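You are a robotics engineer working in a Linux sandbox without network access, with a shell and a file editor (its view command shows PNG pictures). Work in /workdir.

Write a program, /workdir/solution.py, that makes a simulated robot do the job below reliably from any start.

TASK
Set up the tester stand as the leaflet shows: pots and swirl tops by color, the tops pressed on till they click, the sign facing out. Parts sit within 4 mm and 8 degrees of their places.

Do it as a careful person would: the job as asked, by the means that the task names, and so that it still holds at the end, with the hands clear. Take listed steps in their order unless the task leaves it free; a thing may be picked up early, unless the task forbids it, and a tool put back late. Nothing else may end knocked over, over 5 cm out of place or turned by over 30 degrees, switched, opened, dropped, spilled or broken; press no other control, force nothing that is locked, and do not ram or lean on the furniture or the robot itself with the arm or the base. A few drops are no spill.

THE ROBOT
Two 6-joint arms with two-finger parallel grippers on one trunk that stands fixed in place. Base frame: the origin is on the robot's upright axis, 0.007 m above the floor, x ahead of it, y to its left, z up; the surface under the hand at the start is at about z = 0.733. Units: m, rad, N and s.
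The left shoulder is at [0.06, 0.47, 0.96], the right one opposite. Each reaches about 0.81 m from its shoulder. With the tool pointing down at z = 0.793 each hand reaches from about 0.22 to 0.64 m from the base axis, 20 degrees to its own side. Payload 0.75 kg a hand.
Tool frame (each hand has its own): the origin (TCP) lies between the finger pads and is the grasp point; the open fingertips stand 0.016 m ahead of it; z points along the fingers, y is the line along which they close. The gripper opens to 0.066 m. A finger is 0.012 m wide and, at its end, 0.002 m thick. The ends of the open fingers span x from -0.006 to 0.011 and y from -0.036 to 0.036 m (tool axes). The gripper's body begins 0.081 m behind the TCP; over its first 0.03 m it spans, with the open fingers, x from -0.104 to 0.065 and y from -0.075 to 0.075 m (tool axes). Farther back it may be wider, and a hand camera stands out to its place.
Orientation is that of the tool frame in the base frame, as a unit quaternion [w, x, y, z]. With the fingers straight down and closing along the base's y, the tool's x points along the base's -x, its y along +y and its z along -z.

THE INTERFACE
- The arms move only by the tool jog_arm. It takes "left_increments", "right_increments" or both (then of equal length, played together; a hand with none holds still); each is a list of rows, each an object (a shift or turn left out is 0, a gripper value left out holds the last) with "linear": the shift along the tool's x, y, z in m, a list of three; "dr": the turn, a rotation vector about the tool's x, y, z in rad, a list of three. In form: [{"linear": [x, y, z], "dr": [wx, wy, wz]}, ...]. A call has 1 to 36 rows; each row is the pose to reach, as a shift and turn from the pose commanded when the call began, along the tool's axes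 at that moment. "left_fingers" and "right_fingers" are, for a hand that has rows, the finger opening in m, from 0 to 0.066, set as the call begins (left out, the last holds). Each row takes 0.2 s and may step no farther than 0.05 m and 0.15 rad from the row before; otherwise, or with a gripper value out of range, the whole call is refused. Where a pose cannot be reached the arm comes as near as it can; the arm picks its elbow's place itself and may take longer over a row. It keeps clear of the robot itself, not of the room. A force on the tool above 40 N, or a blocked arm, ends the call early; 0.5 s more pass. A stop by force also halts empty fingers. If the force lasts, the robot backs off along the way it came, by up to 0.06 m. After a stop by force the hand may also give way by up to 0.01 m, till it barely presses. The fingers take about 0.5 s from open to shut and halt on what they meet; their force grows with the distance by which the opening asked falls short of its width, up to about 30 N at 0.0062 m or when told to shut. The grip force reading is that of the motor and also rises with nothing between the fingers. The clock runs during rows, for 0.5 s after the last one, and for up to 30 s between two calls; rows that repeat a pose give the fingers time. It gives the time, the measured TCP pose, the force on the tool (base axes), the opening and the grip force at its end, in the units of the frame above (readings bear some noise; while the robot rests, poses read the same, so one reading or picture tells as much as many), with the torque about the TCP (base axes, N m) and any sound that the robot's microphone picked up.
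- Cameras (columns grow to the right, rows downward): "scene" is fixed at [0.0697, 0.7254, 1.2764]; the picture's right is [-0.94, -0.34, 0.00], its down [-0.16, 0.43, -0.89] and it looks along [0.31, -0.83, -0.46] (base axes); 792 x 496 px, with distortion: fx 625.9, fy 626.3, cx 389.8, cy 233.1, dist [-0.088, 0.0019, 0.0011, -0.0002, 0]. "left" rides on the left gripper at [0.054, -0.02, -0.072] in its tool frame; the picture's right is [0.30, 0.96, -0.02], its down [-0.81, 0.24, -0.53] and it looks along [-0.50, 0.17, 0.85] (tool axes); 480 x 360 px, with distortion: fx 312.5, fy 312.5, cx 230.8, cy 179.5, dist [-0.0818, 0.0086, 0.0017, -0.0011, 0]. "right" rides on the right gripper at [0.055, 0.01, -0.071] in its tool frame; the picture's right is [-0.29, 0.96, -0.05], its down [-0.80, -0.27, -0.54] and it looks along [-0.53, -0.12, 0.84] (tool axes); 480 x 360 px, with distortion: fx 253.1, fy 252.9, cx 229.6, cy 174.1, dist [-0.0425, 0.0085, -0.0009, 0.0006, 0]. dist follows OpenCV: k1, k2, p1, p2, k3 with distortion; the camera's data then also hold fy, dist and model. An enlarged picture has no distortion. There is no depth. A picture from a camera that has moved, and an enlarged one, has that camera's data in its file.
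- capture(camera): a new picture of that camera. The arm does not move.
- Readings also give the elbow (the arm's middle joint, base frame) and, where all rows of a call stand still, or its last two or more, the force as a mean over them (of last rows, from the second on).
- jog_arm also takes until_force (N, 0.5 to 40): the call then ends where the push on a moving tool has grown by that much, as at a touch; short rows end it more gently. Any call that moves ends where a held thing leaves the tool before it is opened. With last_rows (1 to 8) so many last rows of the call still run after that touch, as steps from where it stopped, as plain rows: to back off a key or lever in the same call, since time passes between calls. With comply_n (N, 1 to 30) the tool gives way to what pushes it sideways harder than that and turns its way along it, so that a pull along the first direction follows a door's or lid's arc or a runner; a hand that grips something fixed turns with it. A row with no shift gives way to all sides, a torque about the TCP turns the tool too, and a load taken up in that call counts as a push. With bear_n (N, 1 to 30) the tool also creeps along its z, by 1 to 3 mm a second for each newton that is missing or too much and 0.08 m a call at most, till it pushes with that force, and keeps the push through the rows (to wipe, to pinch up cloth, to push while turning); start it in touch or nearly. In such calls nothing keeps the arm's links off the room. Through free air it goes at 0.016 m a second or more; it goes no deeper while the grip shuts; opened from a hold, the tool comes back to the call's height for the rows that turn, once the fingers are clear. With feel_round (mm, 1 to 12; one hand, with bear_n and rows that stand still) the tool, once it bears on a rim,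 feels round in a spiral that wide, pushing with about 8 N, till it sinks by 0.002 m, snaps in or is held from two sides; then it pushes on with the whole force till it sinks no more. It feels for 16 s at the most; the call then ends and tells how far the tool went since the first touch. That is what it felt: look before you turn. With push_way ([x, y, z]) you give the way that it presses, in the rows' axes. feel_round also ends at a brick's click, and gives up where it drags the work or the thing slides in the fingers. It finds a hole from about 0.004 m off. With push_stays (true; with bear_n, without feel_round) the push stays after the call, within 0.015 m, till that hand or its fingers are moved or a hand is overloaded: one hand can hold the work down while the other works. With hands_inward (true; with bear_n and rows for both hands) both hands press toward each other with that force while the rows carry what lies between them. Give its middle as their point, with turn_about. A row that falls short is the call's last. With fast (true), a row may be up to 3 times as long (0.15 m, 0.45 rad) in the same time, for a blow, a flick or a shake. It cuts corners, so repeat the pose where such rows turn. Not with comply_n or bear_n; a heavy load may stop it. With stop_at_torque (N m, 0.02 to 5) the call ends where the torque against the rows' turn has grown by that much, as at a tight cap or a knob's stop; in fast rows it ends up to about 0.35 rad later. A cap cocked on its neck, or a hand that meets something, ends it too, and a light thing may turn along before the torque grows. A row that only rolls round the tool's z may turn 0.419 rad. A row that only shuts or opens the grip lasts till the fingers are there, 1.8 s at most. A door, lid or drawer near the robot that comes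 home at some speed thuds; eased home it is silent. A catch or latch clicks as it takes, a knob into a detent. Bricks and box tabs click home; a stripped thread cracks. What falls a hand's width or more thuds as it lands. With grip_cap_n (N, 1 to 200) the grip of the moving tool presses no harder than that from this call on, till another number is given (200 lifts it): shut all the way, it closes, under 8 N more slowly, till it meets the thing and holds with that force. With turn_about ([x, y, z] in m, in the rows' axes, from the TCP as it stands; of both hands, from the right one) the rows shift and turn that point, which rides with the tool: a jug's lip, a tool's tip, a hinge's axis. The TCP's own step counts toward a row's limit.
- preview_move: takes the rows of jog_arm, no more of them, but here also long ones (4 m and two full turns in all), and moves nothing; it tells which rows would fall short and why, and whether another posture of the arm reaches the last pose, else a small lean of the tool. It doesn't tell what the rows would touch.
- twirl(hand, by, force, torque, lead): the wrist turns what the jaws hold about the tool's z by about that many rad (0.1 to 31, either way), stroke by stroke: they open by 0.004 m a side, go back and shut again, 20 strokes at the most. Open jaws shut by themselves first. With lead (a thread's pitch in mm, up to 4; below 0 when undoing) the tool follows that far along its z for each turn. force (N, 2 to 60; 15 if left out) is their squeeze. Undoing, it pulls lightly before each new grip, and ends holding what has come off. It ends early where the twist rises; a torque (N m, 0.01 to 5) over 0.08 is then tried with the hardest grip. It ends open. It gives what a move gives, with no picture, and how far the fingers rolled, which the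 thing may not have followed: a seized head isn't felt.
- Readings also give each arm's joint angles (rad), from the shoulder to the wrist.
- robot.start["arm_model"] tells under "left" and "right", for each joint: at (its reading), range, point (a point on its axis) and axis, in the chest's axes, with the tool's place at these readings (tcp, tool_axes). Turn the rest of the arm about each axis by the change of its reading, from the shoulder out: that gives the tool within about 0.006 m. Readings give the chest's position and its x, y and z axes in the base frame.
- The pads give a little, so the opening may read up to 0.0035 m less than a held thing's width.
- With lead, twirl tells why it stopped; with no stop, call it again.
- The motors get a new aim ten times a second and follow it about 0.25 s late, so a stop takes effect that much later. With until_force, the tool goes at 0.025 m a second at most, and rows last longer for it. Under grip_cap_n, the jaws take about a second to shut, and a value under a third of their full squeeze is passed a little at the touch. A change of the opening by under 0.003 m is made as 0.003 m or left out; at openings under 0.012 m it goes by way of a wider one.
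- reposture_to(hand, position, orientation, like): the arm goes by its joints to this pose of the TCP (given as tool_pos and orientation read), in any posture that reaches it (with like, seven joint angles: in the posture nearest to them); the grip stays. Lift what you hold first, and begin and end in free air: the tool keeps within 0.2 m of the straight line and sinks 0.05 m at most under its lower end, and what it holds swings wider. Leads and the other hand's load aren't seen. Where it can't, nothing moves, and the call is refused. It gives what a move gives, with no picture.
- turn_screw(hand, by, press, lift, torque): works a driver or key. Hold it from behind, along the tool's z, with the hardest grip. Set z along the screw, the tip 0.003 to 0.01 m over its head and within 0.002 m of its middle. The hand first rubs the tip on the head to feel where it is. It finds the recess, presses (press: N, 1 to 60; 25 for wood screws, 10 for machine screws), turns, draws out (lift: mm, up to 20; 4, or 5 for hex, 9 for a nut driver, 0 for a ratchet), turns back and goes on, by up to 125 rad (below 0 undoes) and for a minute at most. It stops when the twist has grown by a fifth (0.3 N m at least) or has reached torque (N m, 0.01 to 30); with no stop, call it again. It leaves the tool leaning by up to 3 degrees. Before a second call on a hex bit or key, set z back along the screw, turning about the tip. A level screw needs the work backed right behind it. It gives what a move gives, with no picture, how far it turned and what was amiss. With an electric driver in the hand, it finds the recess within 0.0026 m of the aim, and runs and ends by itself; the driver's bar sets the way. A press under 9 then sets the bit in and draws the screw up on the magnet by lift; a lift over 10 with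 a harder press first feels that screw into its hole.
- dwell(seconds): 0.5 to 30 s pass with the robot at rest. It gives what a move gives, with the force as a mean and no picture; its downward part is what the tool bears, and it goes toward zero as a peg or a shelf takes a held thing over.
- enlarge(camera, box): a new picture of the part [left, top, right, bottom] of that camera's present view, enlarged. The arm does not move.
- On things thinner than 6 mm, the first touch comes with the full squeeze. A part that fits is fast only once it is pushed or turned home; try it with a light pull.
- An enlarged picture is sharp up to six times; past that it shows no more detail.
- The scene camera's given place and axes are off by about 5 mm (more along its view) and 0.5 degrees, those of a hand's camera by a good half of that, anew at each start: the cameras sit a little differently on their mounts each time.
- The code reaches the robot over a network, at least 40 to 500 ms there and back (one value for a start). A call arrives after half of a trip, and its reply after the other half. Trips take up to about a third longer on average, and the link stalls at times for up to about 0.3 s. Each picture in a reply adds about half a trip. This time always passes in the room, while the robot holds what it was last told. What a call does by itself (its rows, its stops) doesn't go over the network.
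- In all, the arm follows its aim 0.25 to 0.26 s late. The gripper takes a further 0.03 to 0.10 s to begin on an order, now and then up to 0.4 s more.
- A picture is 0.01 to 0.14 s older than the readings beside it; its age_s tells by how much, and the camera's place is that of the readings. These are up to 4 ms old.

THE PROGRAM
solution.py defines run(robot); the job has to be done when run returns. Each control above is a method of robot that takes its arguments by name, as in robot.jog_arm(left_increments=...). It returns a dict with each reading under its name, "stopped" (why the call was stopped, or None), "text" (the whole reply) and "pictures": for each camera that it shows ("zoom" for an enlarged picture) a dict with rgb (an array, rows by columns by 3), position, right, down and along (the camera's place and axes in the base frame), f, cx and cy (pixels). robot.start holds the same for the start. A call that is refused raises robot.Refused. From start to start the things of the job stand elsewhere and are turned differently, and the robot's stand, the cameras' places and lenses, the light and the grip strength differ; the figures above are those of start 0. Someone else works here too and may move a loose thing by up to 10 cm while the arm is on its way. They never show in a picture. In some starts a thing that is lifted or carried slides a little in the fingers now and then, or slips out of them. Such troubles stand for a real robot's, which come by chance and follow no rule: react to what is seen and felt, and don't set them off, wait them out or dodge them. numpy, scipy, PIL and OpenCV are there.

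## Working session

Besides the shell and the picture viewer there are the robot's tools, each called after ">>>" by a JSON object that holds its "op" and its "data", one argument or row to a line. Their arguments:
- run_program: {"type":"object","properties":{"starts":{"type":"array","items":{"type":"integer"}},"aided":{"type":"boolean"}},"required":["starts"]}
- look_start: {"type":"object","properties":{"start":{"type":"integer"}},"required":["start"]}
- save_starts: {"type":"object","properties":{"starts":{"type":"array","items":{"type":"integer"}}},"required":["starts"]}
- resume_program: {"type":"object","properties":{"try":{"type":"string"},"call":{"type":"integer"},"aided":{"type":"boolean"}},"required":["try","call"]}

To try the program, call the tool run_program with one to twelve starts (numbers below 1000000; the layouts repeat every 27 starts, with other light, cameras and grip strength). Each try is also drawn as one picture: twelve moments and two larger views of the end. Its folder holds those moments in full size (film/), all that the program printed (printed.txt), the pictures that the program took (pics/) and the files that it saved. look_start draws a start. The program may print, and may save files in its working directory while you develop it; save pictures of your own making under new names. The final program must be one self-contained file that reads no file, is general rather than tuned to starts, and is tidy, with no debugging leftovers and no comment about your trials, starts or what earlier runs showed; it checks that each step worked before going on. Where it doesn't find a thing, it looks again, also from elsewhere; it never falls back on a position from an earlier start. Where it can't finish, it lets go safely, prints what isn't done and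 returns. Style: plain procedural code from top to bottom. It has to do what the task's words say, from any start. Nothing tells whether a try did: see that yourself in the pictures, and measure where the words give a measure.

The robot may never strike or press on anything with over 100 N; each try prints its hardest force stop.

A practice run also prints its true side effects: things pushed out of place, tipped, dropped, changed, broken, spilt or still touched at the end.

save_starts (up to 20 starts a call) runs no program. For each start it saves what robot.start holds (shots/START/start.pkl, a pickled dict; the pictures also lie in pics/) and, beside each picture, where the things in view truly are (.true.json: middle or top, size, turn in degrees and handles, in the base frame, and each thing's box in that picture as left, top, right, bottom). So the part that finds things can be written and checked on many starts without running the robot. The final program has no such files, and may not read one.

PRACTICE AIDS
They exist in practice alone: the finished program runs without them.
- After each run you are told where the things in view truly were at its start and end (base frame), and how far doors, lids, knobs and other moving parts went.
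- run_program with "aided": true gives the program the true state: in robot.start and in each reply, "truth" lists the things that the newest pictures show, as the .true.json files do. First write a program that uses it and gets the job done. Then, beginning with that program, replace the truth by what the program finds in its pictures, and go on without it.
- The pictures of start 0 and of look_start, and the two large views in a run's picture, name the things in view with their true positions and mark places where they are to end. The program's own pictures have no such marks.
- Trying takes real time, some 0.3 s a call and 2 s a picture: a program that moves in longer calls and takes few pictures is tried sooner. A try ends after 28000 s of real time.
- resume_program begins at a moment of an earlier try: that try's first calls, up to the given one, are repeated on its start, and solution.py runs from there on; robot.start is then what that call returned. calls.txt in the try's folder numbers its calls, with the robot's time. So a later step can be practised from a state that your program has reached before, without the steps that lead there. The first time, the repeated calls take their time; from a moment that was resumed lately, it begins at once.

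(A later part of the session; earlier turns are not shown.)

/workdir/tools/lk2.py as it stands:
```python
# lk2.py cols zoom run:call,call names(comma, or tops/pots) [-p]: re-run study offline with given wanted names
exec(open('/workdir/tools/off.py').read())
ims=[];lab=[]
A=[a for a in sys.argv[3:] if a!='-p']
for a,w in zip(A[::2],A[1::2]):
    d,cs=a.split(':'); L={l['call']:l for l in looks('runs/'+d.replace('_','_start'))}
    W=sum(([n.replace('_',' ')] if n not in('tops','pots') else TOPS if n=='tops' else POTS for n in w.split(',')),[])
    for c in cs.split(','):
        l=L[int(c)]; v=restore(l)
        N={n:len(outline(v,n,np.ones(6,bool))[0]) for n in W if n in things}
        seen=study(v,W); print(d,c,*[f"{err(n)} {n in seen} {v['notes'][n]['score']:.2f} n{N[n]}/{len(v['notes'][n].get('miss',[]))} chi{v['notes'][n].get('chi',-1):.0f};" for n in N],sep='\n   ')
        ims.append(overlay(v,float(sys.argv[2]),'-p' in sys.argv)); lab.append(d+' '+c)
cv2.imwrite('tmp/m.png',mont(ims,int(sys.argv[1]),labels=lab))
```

```bash
cd /workdir && awk '/#198\]/,/#225\]/' runs/025_start30/out.txt | cut -c1-170; awk '$1>=199 && $1<=212' runs/025_start30/moves.txt | cut -c1-150; grep -B6 -A1 "left the tool" runs/025_start37/out.txt | cut -c1-170 | head -9; python3 tools/lk2.py 2 1.6 025_30:196,198 stand,blue_top
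```

```text
[296 #198] look stand err[0.0, 1.8, -1.1] tilt 0.0/0 yaw0.2 True 0.92 chi-1; blue top err[-0.1, 2.0, -2.3] tilt 0.2/0 True 0.92 chi1; []
[299 #200] servo ok 1 [1.9 0.1 3.4] turn [-0.2 -0.6 -0.2] F [-4.8 -4.7  2. ]
[304 #205] servo ok 5 [-0.   1.1  0.6] turn [ 0.1 -0.1 -0.2] F [-2.4 -3.2  0.5]
[306 #206] servo ok 1 [-0.9 -0.1 -0.5] turn [-0.2 -0.2  0. ] F [-6.4 -4.7  2.1]
[307 #207] EVENT right {'stopped': 'stopped in row 2 (right hand): the held thing left the tool; the commanded pose is now the measured one', 'stopped in row 2 (right han
[307 #207] SETBACK blue top the right arm was stopped: stopped in row 2 (right hand): the held thing left the tool; the commanded pose is now the measured one
[315 #213] look stand err[0.0, 1.9, -1.0] tilt 0.0/0 yaw0.2 True 0.91 chi-1; blue top err[0.0, 1.4, -2.4] tilt 0.3/0 True 0.92 chi10; []
[318 #215] servo ok 1 [0.7 1.6 1.9] turn [ 0.  -0.3 -0.2] F [-4.5 -4.4  1.2]
[319 #216] servo ok 1 [0.3 0.6 1.3] turn [-0.2 -0.3 -0.2] F [-4.7 -4.1  1.2]
[320 #217] servo ok 1 [ 0.4 -0.5 -1.2] turn [-0.3 -0.3 -0.4] F [-5.3 -5.   2.2]
[322 #218] press 9 [-6.6 -3.1 -7.3] [-2.5 -1.4 12. ] 0.0201
[324 #219] press 12 [-6.6 -3.5 -8.2] [-7.5 -5.5 21.2] 0.0204
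[326 #220] EVENT right {'heard': 'snap'}
[326 #220] press 15 [-8.  -4.5 -8.8] [-2.1 -2.1 22.6] 0.0207
[329 #221] EVENT right {'stopped': 'stopped in row 12 (right hand): the held thing left the tool; the commanded pose is now the measured one', 'stopped in row 12 (right h
[329 #221] SETBACK blue top the right arm was stopped: stopped in row 12 (right hand): the held thing left the tool; the commanded pose is now the measured one
[337 #227] look stand err[0.1, 1.9, -1.0] tilt 0.0/0 yaw0.2 True 0.92 chi-1; blue top err[-0.9, 2.4, -1.5] tilt 0.4/0 True 0.92 chi2; []
[341 #230] servo ok 2 [ 0.9 -0.4  0.4] turn [-0.1 -0.1 -0.1] F [-5.3 -3.9  0.9]
[342 #231] servo ok 1 [ 0.8 -0.8  0.8] turn [ 0.1 -0.3 -0.4] F [-4.6 -4.5  1.5]
[344 #233] servo ok 2 [-0.8  0.1 -0.6] turn [-0.1 -0.1 -0.1] F [1.  1.2 1.6]
[346 #234] press 9 [-6.  -3.3 -7.7] [-4.  -1.9 11.8] 0.0207
[348 #235] press 12 [-6.6 -3.3 -8.3] [-7.4 -7.1 20.9] 0.021
[349 #236] press 15 [-8.1 -4.1 -8.7] [-1.4 -1.6 24.1] 0.0213
[352 #237] EVENT right {'stopped': 'stopped in row 3 (right hand): the held thing left the tool; the commanded pose is now the measured one', 'stopped in row 3 (right han
[352 #237] SETBACK blue top the right arm was stopped: stopped in row 3 (right hand): the held thing left the tool; the commanded pose is now the measured one
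[359 #243] look stand err[0.1, 1.9, -1.0] tilt 0.0/0 yaw0.2 True 0.92 chi-1; blue top err[-0.9, 2.3, -1.6] tilt 0.5/0 True 0.92 chi6; []
[364 #246] servo ok 2 [0.5 1.6 2.3] turn [-0.  -0.2 -0.1] F [-4.9 -4.5  0.6]
[364 #247] servo ok 1 [-0.3  0.2  0.8] turn [ 0.1 -0.1 -0.4] F [-3.  -4.5  1. ]
[366 #248] servo ok 1 [-0.2 -0.1 -0.5] turn [ 0.1 -0.2 -0.5] F [-5.  -4.8  0.8]
[368 #249] press 9 [-6.  -2.8 -7.9] [-2.8 -1.1 13.8] 0.021
[370 #250] press 12 [-6.7 -2.9 -8.1] [-5.5 -7.1 20.9] 0.021
[371 #251] press 15 [-8.2 -4.  -8.5] [-1.2 -0.9 22.5] 0.021
[372 #252] press 18 [-8.9 -5.  -8.5] [-2.8 -0.4 26.7] 0.0207
[374 #253] press 21 [-10.1  -6.1  -8.7] [-1.7 -3.5 32.4] 0.0207
[376 #254] EVENT right {'stopped': 'stopped in row 6 (right hand): the held thing left the tool; the commanded pose is now the measured one', 'stopped in row 6 (right han
[376 #254] SETBACK blue top the right arm was stopped: stopped in row 6 (right hand): the held thing left the tool; the commanded pose is now the measured one
[382 #258] plan green top ('left', np.float64(0.7853981633974483)) 1 [ 0.552 -0.047  0.783] [0.609 1.364] 5.973254843754182
[390 #261] look green top err[-0.9, 1.4, -0.3] tilt 0.0/0 True 0.91 chi3; []
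[393 #263] servo ok 2 [-1.  -0.8 -0.8] turn [-0.3 -0.8 -0.2] F [-1.2  1.8  1.3]
[393 #264] look green top err[-0.9, 1.4, -0.4] tilt 0.0/0 True 0.91 chi0; []
[395 #266] servo ok 2 [-1.1  0.5 -0.7] turn [-0.3 -0.6  0.1] F [-1.2  0.6  1.6]
[399 #269] look green top err[-1.3, 2.2, -0.8] tilt 1.3/1 True 0.91 chi1; []
[403 #271] look stand err[0.2, 1.8, -1.1] tilt 0.0/0 yaw0.3 True 0.92 chi2; green pot err[0.1, 2.3, -0.6] tilt 0.5/0 True 0.94 chi4; green top err[0.9, 1.7, -1.3] tilt 1.
[412 #279] servo ok 8 [ 0.  -0.2  0.4] turn [-0.5 -0.2 -0.2] F [ 5.8 -4.8 -2.2]
[413 #280] servo ok 1 [-0.2 -0.1  0.4] turn [-0.3 -0.2 -0.4] F [-4.3  3.9  1.6]
[415 #281] EVENT left {'heard': 'snap'}
[415 #281] press 9 [-1.2  0.6 -1.4] [ 0.8 -2.2 11.6] 0.0348
[421 #285] check True green top err[0.2, 2.5, -1.5] tilt 0.2/0 True 0.93 off[-0.1  0.5 -0.3];
[421 #285] plan yellow top ('right', np.float64(0.4886921905584123)) 1 [ 0.494 -0.065  0.783] [0.461 0.234] 4.69530635261504
[432 #288] look yellow top err[-0.9, 1.0, -0.3] tilt 0.0/0 True 0.94 chi1; []
[434 #290] servo ok 2 [1.  0.7 1.6] turn [ 0.3 -0.1 -0.1] F [-2.7 -6.1  1.5]
[434 #291] look yellow top err[-0.9, 1.0, -0.3] tilt 0.0/0 True 0.95 chi1; []
[437 #293] servo ok 2 [-0.6  0.3  0.6] turn [0.3 0.2 0. ] F [-2.  -6.4  1.7]
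[440 #296] look yellow top err[0.3, 1.3, -0.8] tilt 1.4/0 True 0.94 chi0; []
[444 #298] look stand err[0.0, 1.8, -1.1] tilt 0.0/0 yaw0.3 True 0.94 chi1; yellow pot err[0.4, 1.7, -0.7] tilt 0.2/0 True 0.95 chi0; yellow top err[1.8, 2.3, -2.2] tilt 
[448 #302] servo ok 4 [-0.1  0.7  0.7] turn [ 0.3 -0.2 -0.1] F [ 2.9  2.  -1. ]
[450 #303] servo ok 1 [-1.4 -0.5 -1.5] turn [-0.2  0.2  0.2] F [ 0.5 -0.4  1.7]
[451 #304] press 9 [-0.6 -1.3 -0. ] [3.6 4.  9.4] 0.0351
[452 #305] press 12 [-0.4 -1.1 -0.3] [ 2.9  1.2 14. ] 0.0351
[454 #306] EVENT right {'heard': 'snap'}
[454 #306] press 15 [ 0.1 -0.5 -1.1] [ 1.7  3.8 15.3] 0.0351
[460 #310] check True yellow top err[0.4, 2.2, -1.3] tilt 0.1/0 True 0.91 off[-0.4 -0.3 -0.1];
[460 #310] plan orange top ('right', np.float64(0.17453292519943295)) 1 [ 0.435 -0.084  0.783] [0.03 0.03] 4.060768984348654
[463 #312] look orange top err[0.2, 2.0, -0.3] tilt 0.0/0 True 0.92 chi1; []
[465 #314] servo ok 2 [0.1 1.2 0.2] turn [ 0.2 -0.3  0.2] F [-4.2 -2.9  0.6]
[465 #315] look orange top err[0.2, 2.0, -0.3] tilt 0.0/0 True 0.92 chi1; []
[468 #317] servo ok 2 [-0.2  0.2 -0.3] turn [ 0.1 -0.1  0.1] F [ 1.1 -0.1  0.7]
[471 #320] look orange top err[0.6, 2.0, -1.6] tilt 0.4/1 True 0.92 chi1; []
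[475 #322] look stand err[0.0, 1.9, -1.1] tilt 0.0/0 yaw0.2 True 0.93 chi2; orange pot err[0.6, 1.8, -0.5] tilt 0.3/0 True 0.96 chi0; orange top err[0.5, 1.1, -0.2] tilt 
[480 #327] servo ok 5 [-0.4 -0.4 -0.4] turn [-0.2  0.1 -0.1] F [-1.  -2.6  0.7]
[481 #328] servo ok 1 [-0.2  0.8 -0.8] turn [ 0.2 -0.  -0.2] F [-1.8 -2.1  0.1]
[483 #329] press 9 [ 0.  -0.6  1.1] [ 1.6 -0.4 10.9] 0.0345
[484 #330] EVENT right {'heard': 'snap'}
[484 #330] press 12 [ 0.3 -0.6  0.3] [ 1.5  3.4 11.3] 0.0345
[490 #334] check True orange top err[0.4, 1.5, -1.2] tilt 0.1/0 True 0.91 off[-0.3 -0.  -0.1];
[490 #334] plan red top ('left', np.float64(0.4886921905584123)) 1 [ 0.376 -0.102  0.783] [0.296 0.369] 4.664652423148337
[498 #337] look red top err[-0.3, 2.7, -0.3] tilt 0.0/0 True 0.92 chi1; []
[501 #339] servo ok 2 [ 1.2 -0.2  2.1] turn [-0.3 -0.8  0.1] F [-2.2 -0.1  0.1]
[501 #340] look red top err[-0.3, 2.7, -0.3] tilt 0.0/0 True 0.93 chi1; []
[505 #343] servo ok 3 [-0.4 -0.1  0.3] turn [-0.2 -0.3 -0.1] F [-0.3 -0.5  0.1]
[509 #346] look red top err[-0.7, 2.0, -0.9] tilt 1.4/1 True 0.93 chi1; []
[514 #348] look stand err[-0.1, 2.0, -1.0] tilt 0.0/0 yaw0.1 True 0.93 chi0; red pot err[1.2, 1.3, -0.6] tilt 0.2/0 True 0.96 chi2; red top err[1.5, 1.0, -1.9] tilt 0.8/1
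[518 #352] servo ok 4 [ 0.2 -0.1  0.3] turn [-0.4 -0.5 -0.1] F [ 3.1 -6.3 -1. ]
[521 #354] servo ok 2 [ 0.3 -0.1 -0. ] turn [-0.3 -0.3  0.2] F [ 1.2 -2.5  0.1]
[522 #355] press 9 [-0.1  1.2 -0.4] [ 2.1 -4.2 10.3] 0.0348
[523 #356] EVENT left {'heard': 'snap'}
[523 #356] press 12 [ 0.2  0.6 -1.3] [ 1.8 -0.3 13. ] 0.0348
[529 #360] check True red top err[-0.2, 2.1, -1.4] tilt 0.4/0 True 0.91 off[-0.5  0.7 -0.3];
[540 #363] look stand err[-0.1, 1.9, -1.0] tilt 0.0/0 yaw0.1 True 0.93 chi1; blue top err[-1.3, 2.9, -1.7] tilt 0.6/0 True 0.92 chi10; []
[543 #365] servo ok 1 [ 1.4 -1.   2.4] turn [-0.2 -0.1 -0.4] F [-4.4 -3.4  0.9]
[548 #370] servo ok 5 [-0.7  0.5  0.6] turn [ 0.1  0.1 -0. ] F [ 2.4  1.5 -2.1]
[550 #371] servo ok 1 [0.1 0.6 0.5] turn [ 0.2 -0.3  0.2] F [-6.5 -5.5  2. ]
[552 #372] press 9 [-5.3 -1.8 -4.9] [ 0.5  0.1 13.8] 0.0195
[553 #373] press 12 [-6.2 -2.  -8.1] [-4.3 -3.3 16.9] 0.0225
[555 #374] press 15 [-7.7 -2.8 -8.6] [-6.5 -6.  21.6] 0.0216
[556 #375] press 18 [-11.4  -4.9  -8.9] [-5.1 -4.6 26.1] 0.021
[558 #376] press 21 [-14.5  -7.2  -9.1] [-5.3 -4.4 31.4] 0.0213
[566 #380] check True blue top err[-1.2, 1.8, -1.7] tilt 0.6/0 True 0.92 off[-0.2 -0.1 -0.6];
[566 #380] SETBACK blue top the blue top did not click
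[571 #384] look stand err[0.1, 2.1, -1.0] tilt 0.0/0 yaw0.1 True 0.93 chi4; blue top err[-1.1, 2.0, -1.7] tilt 0.7/0 True 0.92 chi1; []
[576 #387] servo ok 2 [-0.8 -0.8 -1.6] turn [-0.2  0.3 -0.2] F [ 5.   5.4 -1.1]
[577 #388] servo ok 1 [ 0.8 -0.4  1.3] turn [-0.1 -0.3 -0. ] F [0.5 0.3 1. ]
[578 #389] servo ok 1 [0.8 0.2 0.7] turn [ 0.1 -0.5  0. ] F [-5.9 -4.9  3.3]
[581 #390] press 9 [-6.1 -2.3 -8.3] [-3.7 -2.3 15.1] 0.0216
[582 #391] press 12 [-7.  -2.7 -8.3] [-7.2 -6.6 20.2] 0.0216
[584 #392] press 15 [-9.5 -3.8 -8.7] [-3.7 -2.7 24.4] 0.0213
[586 #393] press 18 [-12.7  -5.7  -8.6] [ 3.3  1.7 26.3] 0.0216
[588 #394] press 21 [-12.7  -6.2  -8.6] [-4.9 -4.3 27.5] 0.0216
[589 #395] EVENT right {'stopped': 'stopped in row 3 (right hand): the force on the tool passed its limit at 54 N (the readings are from after the stop); the commanded po
[589 #395] SETBACK blue top the right arm was stopped: stopped in row 3 (right hand): the force on the tool passed its limit at 54 N (the readings are from after the stop
[590 #396] EVENT right {'stops so far': '1, the hardest at 54 N'}
[592 #397] EVENT right {'stops so far': '1, the hardest at 54 N'}
[594 #398] EVENT right {'stops so far': '1, the hardest at 54 N'}
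[595 #399] EVENT right {'stops so far': '1, the hardest at 54 N'}
[596 #400] EVENT right {'stops so far': '1, the hardest at 54 N'}
[596 #401] look stand err[0.2, 2.1, -1.0] tilt 0.0/0 yaw0.1 True 0.93 chi1; blue top err[-1.0, 2.0, -1.8] tilt 0.8/0 True 0.92 chi2; []
[598 #402] EVENT right {'stops so far': '1, the hardest at 54 N'}
[600 #403] EVENT right {'stops so far': '1, the hardest at 54 N'}
[600 #404] EVENT right {'stops so far': '1, the hardest at 54 N'}
[600 #404] servo ok 2 [ 0.8 -0.9  1.6] turn [-0.  -0.1 -0.2] F [-6.5 -6.3  0.6]
[602 #405] EVENT right {'stops so far': '1, the hardest at 54 N'}
[603 #406] EVENT right {'stops so far': '1, the hardest at 54 N'}
[604 #407] EVENT right {'stops so far': '1, the hardest at 54 N'}
[605 #408] EVENT right {'stops so far': '1, the hardest at 54 N'}
[605 #408] servo ok 4 [0.  0.3 0.2] turn [0.1 0.  0. ] F [ 3.   3.3 -1.4]
[606 #409] EVENT right {'stops so far': '1, the hardest at 54 N'}
[606 #409] servo ok 1 [-0.4 -0.6 -0.8] turn [-0.5 -0.  -0. ] F [-5.8 -4.6  1.5]
[609 #410] EVENT right {'stops so far': '1, the hardest at 54 N'}
[609 #410] press 9 [-7.3 -4.2 -5.5] [-3.9 -3.8 15.8] 0.021
[610 #411] EVENT right {'stops so far': '1, the hardest at 54 N'}
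[610 #411] press 12 [-11.3  -4.7  -8.3] [-9.  -6.6 21.7] 0.0207
[612 #412] EVENT right {'stops so far': '1, the hardest at 54 N'}
[612 #412] press 15 [-12.5  -5.5 -10. ] [ 0.8  0.6 27.4] 0.0213
[613 #413] EVENT right {'stops so far': '1, the hardest at 54 N'}
[613 #413] press 18 [-14.2  -6.6 -11.1] [-8.6 -7.1 27. ] 0.0216
[614 #414] EVENT right {'stops so far': '1, the hardest at 54 N'}
[614 #414] press 21 [-17.7  -8.3 -13.2] [-3.4 -4.4 34.3] 0.0213
[618 #415] EVENT right {'stops so far': '1, the hardest at 54 N'}
[620 #416] EVENT right {'stops so far': '1, the hardest at 54 N'}
[622 #417] EVENT right {'stops so far': '1, the hardest at 54 N'}
[622 #418] check True blue top err[-0.2, 1.2, -1.8] tilt 0.9/0 True 0.93 off[-0.3 -0.1 -0.7];
[622 #418] SETBACK blue top the blue top did not click
[624 #419] EVENT right {'stops so far': '1, the hardest at 54 N'}
[625 #420] EVENT right {'stops so far': '1, the hardest at 54 N'}
[627 #421] EVENT right {'stops so far': '1, the hardest at 54 N'}
[627 #422] look stand err[0.2, 2.3, -1.0] tilt 0.0/0 yaw0.2 True 0.92 chi2; blue top err[-0.2, 1.5, -1.9] tilt 1.0/0 True 0.92 chi10; []
[629 #423] EVENT right {'stops so far': '1, the hardest at 54 N'}
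[630 #424] EVENT right {'stops so far': '1, the hardest at 54 N'}
[630 #424] servo ok 1 [1.9 0.3 1.9] turn [ 0.3 -0.2 -0.2] F [-5.9 -5.7  0.6]
[632 #425] EVENT right {'stops so far': '1, the hardest at 54 N'}
[633 #426] EVENT right {'stops so far': '1, the hardest at 54 N'}
[633 #426] servo ok 2 [-0.1  0.1  1.2] turn [-0.1 -0.1 -0. ] F [ 3.1  2.1 -1.4]
[634 #427] EVENT right {'stops so far': '1, the hardest at 54 N'}
[635 #428] EVENT right {'stops so far': '1, the hardest at 54 N'}
[635 #428] servo ok 2 [ 0.2 -0.1  0.8] turn [-0.3  0.1 -0. ] F [0.7 2.4 5.8]
[638 #429] EVENT right {'stopped': 'stopped in row 5 (right hand): the held thing left the tool; the commanded pose is now the measured one', 'stops so far': '1, the hard
[638 #429] SETBACK blue top the right arm was stopped: stopped in row 5 (right hand): the held thing left the tool; the commanded pose is now the measured one
[639 #430] EVENT right {'stops so far': '1, the hardest at 54 N'}
[641 #431] EVENT right {'stops so far': '1, the hardest at 54 N'}
[643 #432] EVENT right {'stops so far': '1, the hardest at 54 N'}
[644 #433] EVENT right {'stops so far': '1, the hardest at 54 N'}
[645 #434] EVENT right {'stops so far': '1, the hardest at 54 N'}
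[645 #435] look stand err[0.2, 2.3, -1.0] tilt 0.0/0 yaw0.2 True 0.93 chi1; blue top err[-0.1, 2.5, -1.9] tilt 1.0/0 True 0.93 chi2; []
[647 #436] EVENT right {'stops so far': '1, the hardest at 54 N'}
[648 #437] EVENT right {'stops so far': '1, the hardest at 54 N'}
[648 #437] servo ok 1 [1.6 0.6 3.5] turn [ 0.2 -0.3 -0.2] F [-5.8 -5.5  1.5]
[649 #438] EVENT right {'stops so far': '1, the hardest at 54 N'}
[650 #439] EVENT right {'stops so far': '1, the hardest at 54 N'}
[651 #440] EVENT right {'stops so far': '1, the hardest at 54 N'}
[653 #441] EVENT right {'stops so far': '1, the hardest at 54 N'}
[653 #441] servo ok 4 [ 0.8  0.1 -0.8] turn [-0.2 -0.3  0.3] F [ 1.7  1.6 -1.6]
[654 #442] EVENT right {'stops so far': '1, the hardest at 54 N'}
[654 #442] servo ok 1 [ 0.3 -0.5 -0.1] turn [ 0.1 -0.2 -0.2] F [-6.5 -5.4  1.1]
[657 #443] EVENT right {'stops so far': '1, the hardest at 54 N'}
[657 #443] press 9 [-6.6 -2.6 -7.8] [-5.5 -3.7 15.6] 0.0216
[658 #444] EVENT right {'stops so far': '1, the hardest at 54 N'}
[658 #444] press 12 [-7.3 -3.1 -8.2] [-4.5 -6.6 21.8] 0.0216
[660 #445] EVENT right {'stops so far': '1, the hardest at 54 N'}
[660 #445] press 15 [-9.4 -4.7 -8.5] [-4.6 -1.9 21.7] 0.0216
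[661 #446] EVENT right {'stops so far': '1, the hardest at 54 N'}
[661 #446] press 18 [-11.9  -6.7  -8.4] [-3.3 -4.6 25.8] 0.0213
[663 #447] EVENT right {'stopped': 'stopped in row 3 (right hand): the held thing left the tool; the commanded pose is now the measured one', 'stops so far': '1, the hard
[663 #447] SETBACK blue top the right arm was stopped: stopped in row 3 (right hand): the held thing left the tool; the commanded pose is now the measured one
[665 #448] EVENT right {'stops so far': '1, the hardest at 54 N'}
[666 #449] EVENT right {'stops so far': '1, the hardest at 54 N'}
[668 #450] EVENT right {'stops so far': '1, the hardest at 54 N'}
[669 #451] EVENT right {'stops so far': '1, the hardest at 54 N'}
[671 #452] EVENT right {'stops so far': '1, the hardest at 54 N'}
[671 #453] look stand err[0.3, 2.4, -1.0] tilt 0.0/0 yaw0.2 True 0.93 chi1; blue top err[-1.1, 2.5, -1.9] tilt 1.1/0 True 0.92 chi2; []
[673 #454] EVENT right {'stops so far': '1, the hardest at 54 N'}
[674 #455] EVENT right {'stops so far': '1, the hardest at 54 N'}
[674 #455] servo ok 1 [ 1.  -1.3 -2.4] turn [-0.4  0.3 -0.2] F [-2.4 -2.1  0.9]
[675 #456] EVENT right {'stops so far': '1, the hardest at 54 N'}
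[677 #457] EVENT right {'stops so far': '1, the hardest at 54 N'}
[677 #457] servo ok 2 [-0.5 -0.2 -0.2] turn [-0.3 -0.1  0.3] F [ 4.7  3.7 -2. ]
[678 #458] EVENT right {'stops so far': '1, the hardest at 54 N'}
[678 #458] servo ok 1 [ 0.1 -0.2 -0.8] turn [-0.   0.1 -0.3] F [-3.4 -3.4  3.5]
[681 #459] EVENT right {'stops so far': '1, the hardest at 54 N'}
[681 #459] press 9 [-5.5 -1.7 -5.9] [ 1.2  0.4 13. ] 0.021
[682 #460] EVENT right {'stops so far': '1, the hardest at 54 N'}
[682 #460] press 12 [-5.4 -1.8 -6.3] [-3.4 -4.1 18.8] 0.0213
[684 #461] EVENT right {'stops so far': '1, the hardest at 54 N'}
[684 #461] press 15 [-7.2 -3.4 -8. ] [ 0.6  1.4 18.9] 0.0216
[685 #462] EVENT right {'stops so far': '1, the hardest at 54 N'}
[685 #462] press 18 [-7.6 -3.8 -8.1] [-5.3 -3.3 23.5] 0.0216
[686 #463] EVENT right {'stops so far': '1, the hardest at 54 N'}
[686 #463] press 21 [-8.6 -4.9 -8.6] [-1.  -3.1 31.8] 0.0216
[688 #464] EVENT right {'stops so far': '1, the hardest at 54 N'}
[688 #464] press 24 [-11.6  -6.9  -8.7] [-5.4 -4.  31. ] 0.0213
[690 #465] EVENT right {'stopped': 'stopped in row 3 (right hand): the held thing left the tool; the commanded pose is now the measured one', 'stops so far': '1, the hard
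[690 #465] SETBACK blue top the right arm was stopped: stopped in row 3 (right hand): the held thing left the tool; the commanded pose is now the measured one
[695 #466] EVENT right {'stops so far': '1, the hardest at 54 N'}
199 297.8 right [610.3 -29.9 837.3] [  0. -23. -10.  -9.  -3.   5.] [ 0.1  0.5 -0.4] 0.0207 0.0 [ 0.74  1.14  0.75 -0.44  0.54  0.63]
200 299.2 right [611.  -28.3 822. ] [ -4.  -9. -24.   1.   1.  -5.] [-4.8 -4.7  2. ] 0.0207 0.1 [ 0.74  1.17  0.74 -0.46  0.52  0.64]
201 300.1 right [611.3 -28.4 814.4] [ -4.  -8. -26.  -6.   0.   2.] [-5.9 -4.4  1. ] 0.0207 0.1 [ 0.74  1.19  0.74 -0.46  0.51  0.64]
202 301.0 right [613.4 -27.6 818. ] [ -2. -17. -20.  -4.   1.   5.] [-1.8 -1.9 -0.6] 0.0207 0.1 [ 0.74  1.19  0.73 -0.47  0.51  0.64]
203 302.2 right [614.  -28.3 818.2] [  0. -12.  -5.   4.   3.  -4.] [-1.2 -0.2  1.6] 0.0207 0.0 [ 0.74  1.19  0.73 -0.48  0.51  0.66]
204 303.2 right [613.  -30.2 814.9] [  4. -11. -12.  12.   6. -11.] [2.2 2.4 0.3] 0.0207 0.1 [ 0.74  1.19  0.74 -0.49  0.51  0.67]
205 304.3 right [613.  -29.2 815.8] [  6. -17. -23.  -3.  -0.   6.] [-2.4 -3.2  0.5] 0.0207 0.0 [ 0.74  1.19  0.74 -0.48  0.51  0.66]
206 306.0 right [613.9 -28.  811.9] [  3.  -9. -17.   1.  -3.  -3.] [-6.4 -4.7  2.1] 0.0213 0.8 [ 0.74  1.2   0.73 -0.48  0.51  0.66]
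207 307.3 right [614.  -26.7 812.4] [ 2. 12. 23. 26. 35.  5.] [ 0.6 -0.5 -0.5] 0.0204 0.7 [ 0.74  1.2   0.72 -0.47  0.5   0.66]
208 308.8 right [614.8 -25.6 816.1] [  0. -20.  -7.  -1.   2.   2.] [ 1.7  1.3 -2.1] 0.0201 0.0 [ 0.74  1.2   0.72 -0.47  0.5   0.66]
209 310.3 right [615.8 -26.  818.6] [ -0. -23.  -1.   3. -11.  -2.] [ 0.   0.  -2.1] 0.0402 0.0 [ 0.74  1.2   0.72 -0.47  0.51  0.66]
210 312.2 right [618.3 -25.4 873.8] [  0. -23.  -4.   4.  -8.  -3.] [-0.9  0.1 -1.8] 0.0402 0.1 [ 0.74  1.12  0.68 -0.41  0.59  0.59]
211 313.2 right [616.9 -26.1 865.9] [-0. -9. -3. -2. -0.  2.] [0.8 0.  1.6] 0.0402 0.0 [ 0.74  1.13  0.69 -0.41  0.59  0.59]
212 314.6 right [611.8 -30.1 839.3] [  8.  -6. -11.  -9.   7.   8.] [1.7 1.  1.7] 0.048 0.1 [ 0.74  1.14  0.75 -0.45  0.53  0.63]
[283 #190] press 12 [-0.5 -0.4 -0.4] [ 0.4  1.4 15.1] 0.0322
[289 #194] check True blue top err[3.8, -4.8, -0.1] tilt 0.1/0 True 0.93 off[-0.5 -0.   0. ];
[291 #196] look stand err[3.5, -3.1, 1.1] tilt 0.0/0 yaw-0.3 True 0.94 chi0; blue top err[3.8, -4.8, -0.1] tilt 0.1/0 True 0.93 chi0; []
[294 #198] servo ok 1 [-1.1 -0.4 -2. ] turn [ 0.2 -0.2 -0.1] F [0.2 0.1 1.6]
[295 #199] servo ok 1 [-0.4  0.2  0.5] turn [ 0.4 -0.5  0.1] F [0.  0.5 1. ]
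[296 #200] servo ok 1 [-0.8 -0.1 -1.4] turn [ 0.3 -0.3  0.1] F [2.  1.4 3.1]
[297 #201] EVENT right {'stopped': 'stopped in row 1 (right hand): the held thing left the tool; the commanded pose is now the measured one', 'stopped in row 1 (right han
[297 #201] SETBACK blue top the right arm was stopped: stopped in row 1 (right hand): the held thing left the tool; the commanded pose is now the measured one
[304 #207] look stand err[3.6, -3.1, 1.1] tilt 0.0/0 yaw-0.3 True 0.94 chi1; blue top err[2.1, -4.7, -0.1] tilt 0.2/0 True 0.93 chi2; []
025_30
   196
   stand err[0.0, 1.8, -1.1] tilt 0.0/0 yaw0.2 True 0.94 n29/28 chi0;
   blue top err[-0.1, 1.9, -2.3] tilt 0.2/0 True 0.93 n65/63 chi1;
025_30
   198
   stand err[0.0, 1.8, -1.1] tilt 0.0/0 yaw0.2 True 0.92 n13/0 chi-1;
   blue top err[-0.1, 2.0, -2.3] tilt 0.2/0 True 0.92 n66/67 chi1;
```

View /workdir/tmp/m.png

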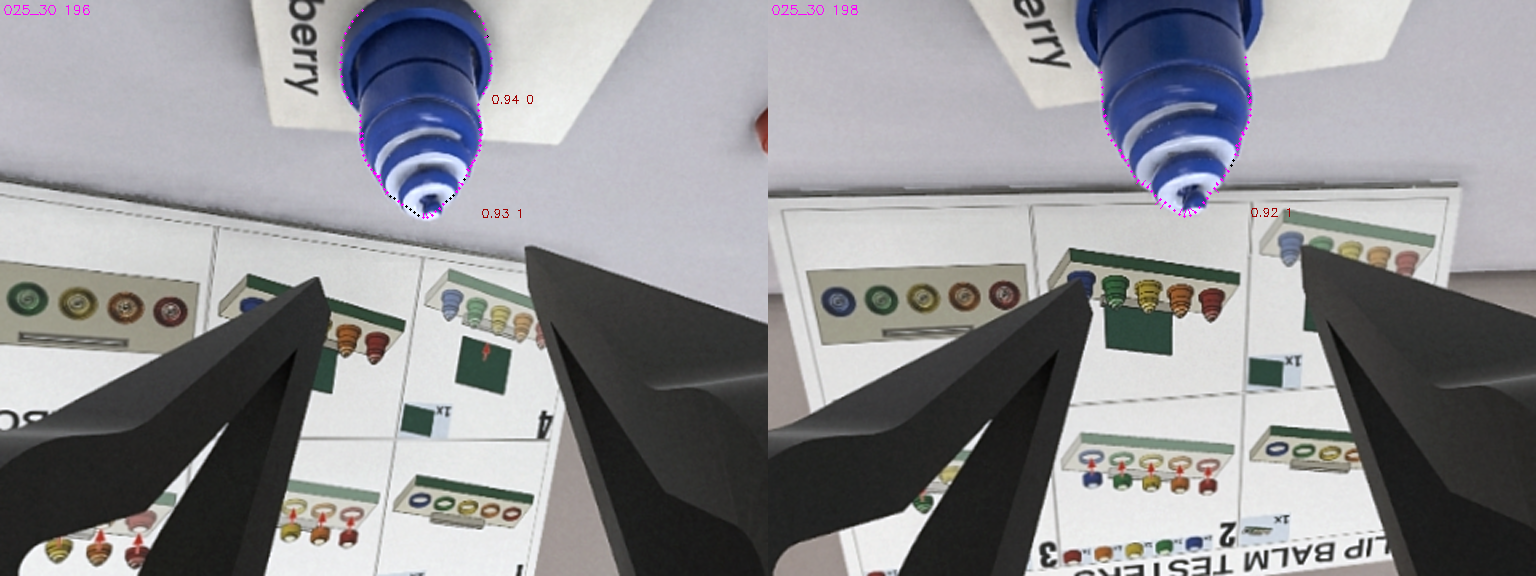

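```bash
cd /workdir; grep -A14 "plan sign" runs/025_start31/out.txt | head -15 | cut -c1-200; c=$(grep "no good hold" runs/025_start31/out.txt | sed 's/.*#\([0-9]*\)\].*/\1/'); awk -v c=$c '$1>=c-7 && $1<=c+6' runs/025_start31/moves.txt | cut -c1-150; echo; grep -B3 -A3 "blue pot is not where" runs/025_start34/out.txt | cut -c1-260; echo; grep -E "plan blue top|SETB|yellow pot" runs/025_start39/out.txt | tail -n +6| cut -c1-260 | head -22
```

```text
[555 #385] plan sign 24 [('right', 0, 18, 0), ('left', -42, -50, 3)] take 22.0 rest 12.5
[564 #388] look sign err[8.3, 8.5, -0.8] tilt 0.3/0 yaw0.8 True 0.90 chi3; []
[567 #390] look sign err[8.4, 8.5, -0.8] tilt 0.3/0 yaw0.8 True 0.90 chi2; ['stand']
[574 #392] servo ok 1 [ 0.   0.2 -0.7] turn [ 0.4 -0.7  0.1] F [-0.2  1.   0.4]
[576 #394] servo ok 2 [0.4 0.6 1.2] turn [ 0.8 -1.5 -0.3] F [-3.   0.2  0. ]
[577 #395] SETBACK sign the fingers have no good hold on the sign
[582 #398] plan sign 24 [('right', 0, 18, 0), ('left', -42, -50, 3)] take 22.0 rest 12.5
[588 #400] look sign err[-7.6, 5.5, 37.2] tilt 0.3/71 yaw3.8 False -0.00 chi-1; []
[588 #400] SETBACK sign the sign is not where it was
[596 #406] guesses sign []
[641 #432] guesses sign [(0.43, [0.76, 0.09], 1), (0.45, [0.75, 0.09], 1), (0.43, [0.76, 0.09], 1)]
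[641 #432] SETBACK sign the sign is nowhere to be seen
[651 #438] guesses sign []
[697 #464] guesses sign [(0.44, [0.76, 0.09], 1), (0.44, [0.75, 0.09], 1)]
[697 #464] SETBACK sign the sign is nowhere to be seen
389 566.7 right [ 597.8 -297.3  933.7] [ -6. -33.  -1.   5.  -2.  -6.] [2.9 0.7 0.5] 0.066 0.0 [ 0.26  0.74  1.    0.17  1.09 -0.52]
391 572.2 right [ 687.7 -227.6  884.6] [  0. -17.  -4.   5. -11.  -1.] [-7.1 -1.2 -0.4] 0.032 0.1 [0.26 1.29 0.19 0.36 1.28 1.4 ]
392 573.5 right [ 689.2 -227.8  869. ] [ -1.  -4. -23.   3.   9.  -2.] [-0.2  1.   0.4] 0.032 0.0 [0.26 1.3  0.22 0.36 1.25 1.38]
393 574.6 right [ 689.4 -227.7  854.1] [ -1.  -9. -11.   5.   5.  -5.] [2.4 0.8 2. ] 0.032 0.2 [0.26 1.32 0.23 0.36 1.23 1.37]
394 575.8 right [ 688.8 -228.2  841.1] [ -1.  -7. -14.   7.   4.  -4.] [-3.   0.2  0. ] 0.032 0.1 [0.26 1.34 0.25 0.36 1.21 1.36]
395 577.3 right [ 689.9 -227.5  847.3] [ -0. -47.  56.   4. -42.  -9.] [-7.1 -1.5 -0.2] 0.0017 33.2 [0.26 1.36 0.18 0.36 1.25 1.37]
396 578.6 right [ 689.5 -228.1  849. ] [  0. -26.  -0.   3. -11.   0.] [-5.  -2.5  0.1] 0.0017 33.4 [0.26 1.36 0.17 0.36 1.26 1.37]
397 580.1 right [ 690.3 -226.8  855.2] [ -0. -38.  37.  -2. -28.  -2.] [-5.7 -1.3  0.8] 0.0218 0.0 [0.26 1.37 0.13 0.36 1.29 1.37]
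398 582.0 right [ 682.5 -229.2  892.8] [ -0. -52.  18.   2. -16.   0.] [ 6.1  2.  -1.1] 0.0218 0.0 [0.26 1.31 0.12 0.35 1.36 1.4 ]
399 588.0 right [ 573.5 -221.3  936.1] [  4. -36.   2.  -6.  -7.  -1.] [4.2 1.9 0.7] 0.066 0.0 [ 0.51  0.76  0.96 -0.18  1.12  0.54]
401 589.3 right [ 573.8 -221.3  936.2] [  0. -22.  -8.  -0.  -2.  -1.] [ 0.6 -0.1 -0.6] 0.066 0.1 [ 0.51  0.76  0.95 -0.18  1.12  0.54]

[247 #161] servo ok 3 [-0.   1.1  0.7] turn [ 0.  -0.2  0.1] F [-0.8 -1.9  0.8]
[250 #164] look blue top err[2.0, -0.6, -0.2] tilt 0.6/0 True 0.91 chi3; []
[254 #166] look stand err[1.5, -0.6, -0.7] tilt 0.0/0 yaw-0.0 True 0.94 chi4; blue pot err[1.3, -0.9, -0.5] tilt 0.7/0 False 0.00 chi-1; blue top err[0.9, -0.5, -0.6] tilt 0.7/1 True 0.91 chi3; []
[254 #166] SETBACK blue top the blue pot is not where it was
[267 #171] look blue top err[1.7, -0.9, -1.2] tilt 1.1/2 True 0.91 chi5; []
[270 #174] servo ok 3 [-0.9  0.2  0.3] turn [ 0.2 -0.   0.1] F [0.4 0.5 1. ]
[275 #178] look blue top err[1.8, -0.4, -0.7] tilt 0.0/0 True 0.92 chi0; []

[160 #106] look stand err[-1.9, -0.5, -1.9] tilt 0.0/0 yaw0.2 True 0.93 chi1; yellow pot err[-0.7, 0.6, -1.7] tilt 0.5/1 True 0.95 chi2; []
[175 #120] check True yellow pot err[-1.2, -0.2, -1.4] tilt 0.2/0 True 0.97 off[-0.  -0.1 -0. ];
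[234 #163] plan blue top ('right', np.float64(0.7853981633974483)) 1 [0.544 0.09  0.777] [1.454 4.393] 9.847538367481635
[248 #173] SETBACK blue top the blue top can't be set down as it is held
[250 #175] plan blue top ('right', np.float64(0.7853981633974483)) 1 [0.544 0.09  0.777] [0.    4.462] 8.461668538380767
[250 #175] SETBACK blue top the blue top can't be set down as it is held
[257 #177] plan blue top ('right', np.float64(0.7853981633974483)) 1 [0.544 0.09  0.777] [0.    4.462] 8.461668538380767
[257 #177] SETBACK blue top the blue top can't be set down as it is held
[273 #189] plan blue top ('right', np.float64(0.7853981633974483)) 1 [0.544 0.09  0.777] [0.648 4.405] 9.052536741242793
[403 #288] look stand err[-2.2, -0.6, -1.8] tilt 0.0/0 yaw0.2 True 0.93 chi2; yellow pot err[-1.5, -0.3, -1.3] tilt 0.2/0 False 0.00 chi-1; yellow top err[-2.5, -0.3, -1.6] tilt 0.6/1 True 0.85 chi1; []
[403 #288] SETBACK yellow top the yellow pot is not where it was
[413 #291] SETBACK yellow pot the left arm was stopped: stopped in row 32 (left hand): the held thing left the tool; the commanded pose is now the measured one
[426 #299] guesses yellow pot [(0.49, [0.42, 0.06], 0)]
[468 #324] guesses yellow pot [(0.49, [0.42, 0.06], 0), (0.89, [0.78, -0.41], 0), (0.71, [0.56, -0.5], 1), (0.45, [0.79, 0.02], 1), (0.53, [0.56, -0.51], 0), (0.78, [0.78, 0.17], 0), (0.8, [0.8, 0.26], 0), (0.0, [0.43, 0.1], 1), (0.72, [0.43, 0.06], 1), (0.47,
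[468 #324] found yellow pot err[331.5, -440.6, -25.2] tilt 106.0/0
[468 #324] plan yellow pot ('right', np.float64(0.3490658503988659)) 1 [0.45  0.023 0.756] [1000.       0.191] 1000.0
[468 #324] SETBACK yellow pot there is no way to bring the yellow pot to its place
[479 #326] plan yellow pot ('right', np.float64(0.3490658503988659)) 1 [0.45  0.023 0.756] [1000.       0.191] 1000.0
[479 #326] SETBACK yellow pot there is no way to bring the yellow pot to its place
[482 #328] plan yellow pot ('right', np.float64(0.3490658503988659)) 1 [0.45  0.023 0.756] [1000.       0.191] 1000.0
[482 #328] SETBACK yellow pot there is no way to bring the yellow pot to its place
[482 #328] plan yellow pot ('right', np.float64(0.3490658503988659)) 1 [0.45  0.023 0.756] [1000.       0.191] 1000.0
```

```bash
cd /workdir && python3 tools/lk2.py 2 1.3 025_34:166 stand,blue_pot,blue_top 025_39:288 stand,yellow_pot,yellow_top >/dev/null; awk '$1>=283 && $1<=293' runs/025_start39/moves.txt | cut -c1-150; grep -E "plan yellow top" runs/025_start39/out.txt | cut -c1-150; grep -A3 "#288\] SETB" runs/025_start39/out.txt | cut -c1-300;  ls runs/025_start31/film | head -20
```

```text
283 393.1 left [237.  174.9 736.6] [ -1. -29.   1.  -6.   4.   6.] [ 2.  -2.4 -2.9] 0.0459 0.1 [-0.83  0.95  1.49 -0.34  1.25 -0.39]
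284 394.6 left [236.8 175.1 736.3] [ -0. -19.  -9.   1.  -1.  -0.] [1.2 0.1 3. ] 0.0332 26.3 [-0.83  0.95  1.49 -0.34  1.25 -0.39]
285 396.4 left [237.8 174.  776.7] [  0. -30.  -0.   2.   4.  -2.] [ 2.6 -2.7 -2.9] 0.0332 26.2 [-0.83  0.85  1.5  -0.33  1.33 -0.42]
287 403.4 left [449.4  24.3 809.6] [ -3.  -6. -28.   2.   7.  11.] [-2.5  4.3  0.5] 0.0332 26.2 [-1.05  1.06  0.93  0.67  1.04  1.58]
289 404.5 left [448.8  23.7 809.9] [  1. -21.  -8.   5.  -3.   0.] [ 0.  -1.4 -0.9] 0.0332 26.3 [-1.05  1.06  0.93  0.66  1.04  1.58]
290 406.4 left [447.6  26.1 848.4] [ -0. -32. -29.  -4.   6.  12.] [-0.4 -0.1 -2.8] 0.0332 25.8 [-1.05  1.    0.92  0.63  1.11  1.64]
291 413.3 left [320.4 181.1 765.5] [ 3. -6. -4. -6.  5. -5.] [ 1.7 -1.4  0.5] 0.0 19.9 [-0.65  0.97  1.3  -0.33  1.39 -0.45]
292 414.3 left [321.5 180.4 767.5] [ -0. -18.  -3.  -0.  -7.  -0.] [ 0.1  0.4 -2.3] 0.0 20.2 [-0.65  0.97  1.29 -0.33  1.39 -0.45]
293 415.7 left [322.5 179.7 769.1] [  1. -16.  -6.  -2.  -2.   0.] [-1.   0.  -1.6] 0.02 0.0 [-0.65  0.96  1.29 -0.33  1.39 -0.45]
[384 #275] plan yellow top ('left', np.float64(-0.6108652381980153)) 1 [0.449 0.023 0.777] [0.484 0.964] 5.4474294395281575
[403 #288] SETBACK yellow top the yellow pot is not where it was
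[413 #291] EVENT left {'stopped': 'stopped in row 32 (left hand): the held thing left the tool; the commanded pose is now the measured one', 'stopped in row 32 (left hand)': 'the held thing left the tool; the commanded pose is now the measured one'}
[413 #291] SETBACK yellow pot the left arm was stopped: stopped in row 32 (left hand): the held thing left the tool; the commanded pose is now the measured one
[426 #299] guesses yellow pot [(0.49, [0.42, 0.06], 0)]
00_0s.png
01_40s.png
02_91s.png
03_129s.png
04_184s.png
05_258s.png
06_322s.png
07_445s.png
08_623s.png
09_771s.png
10_907s.png
11_1023s.png
```

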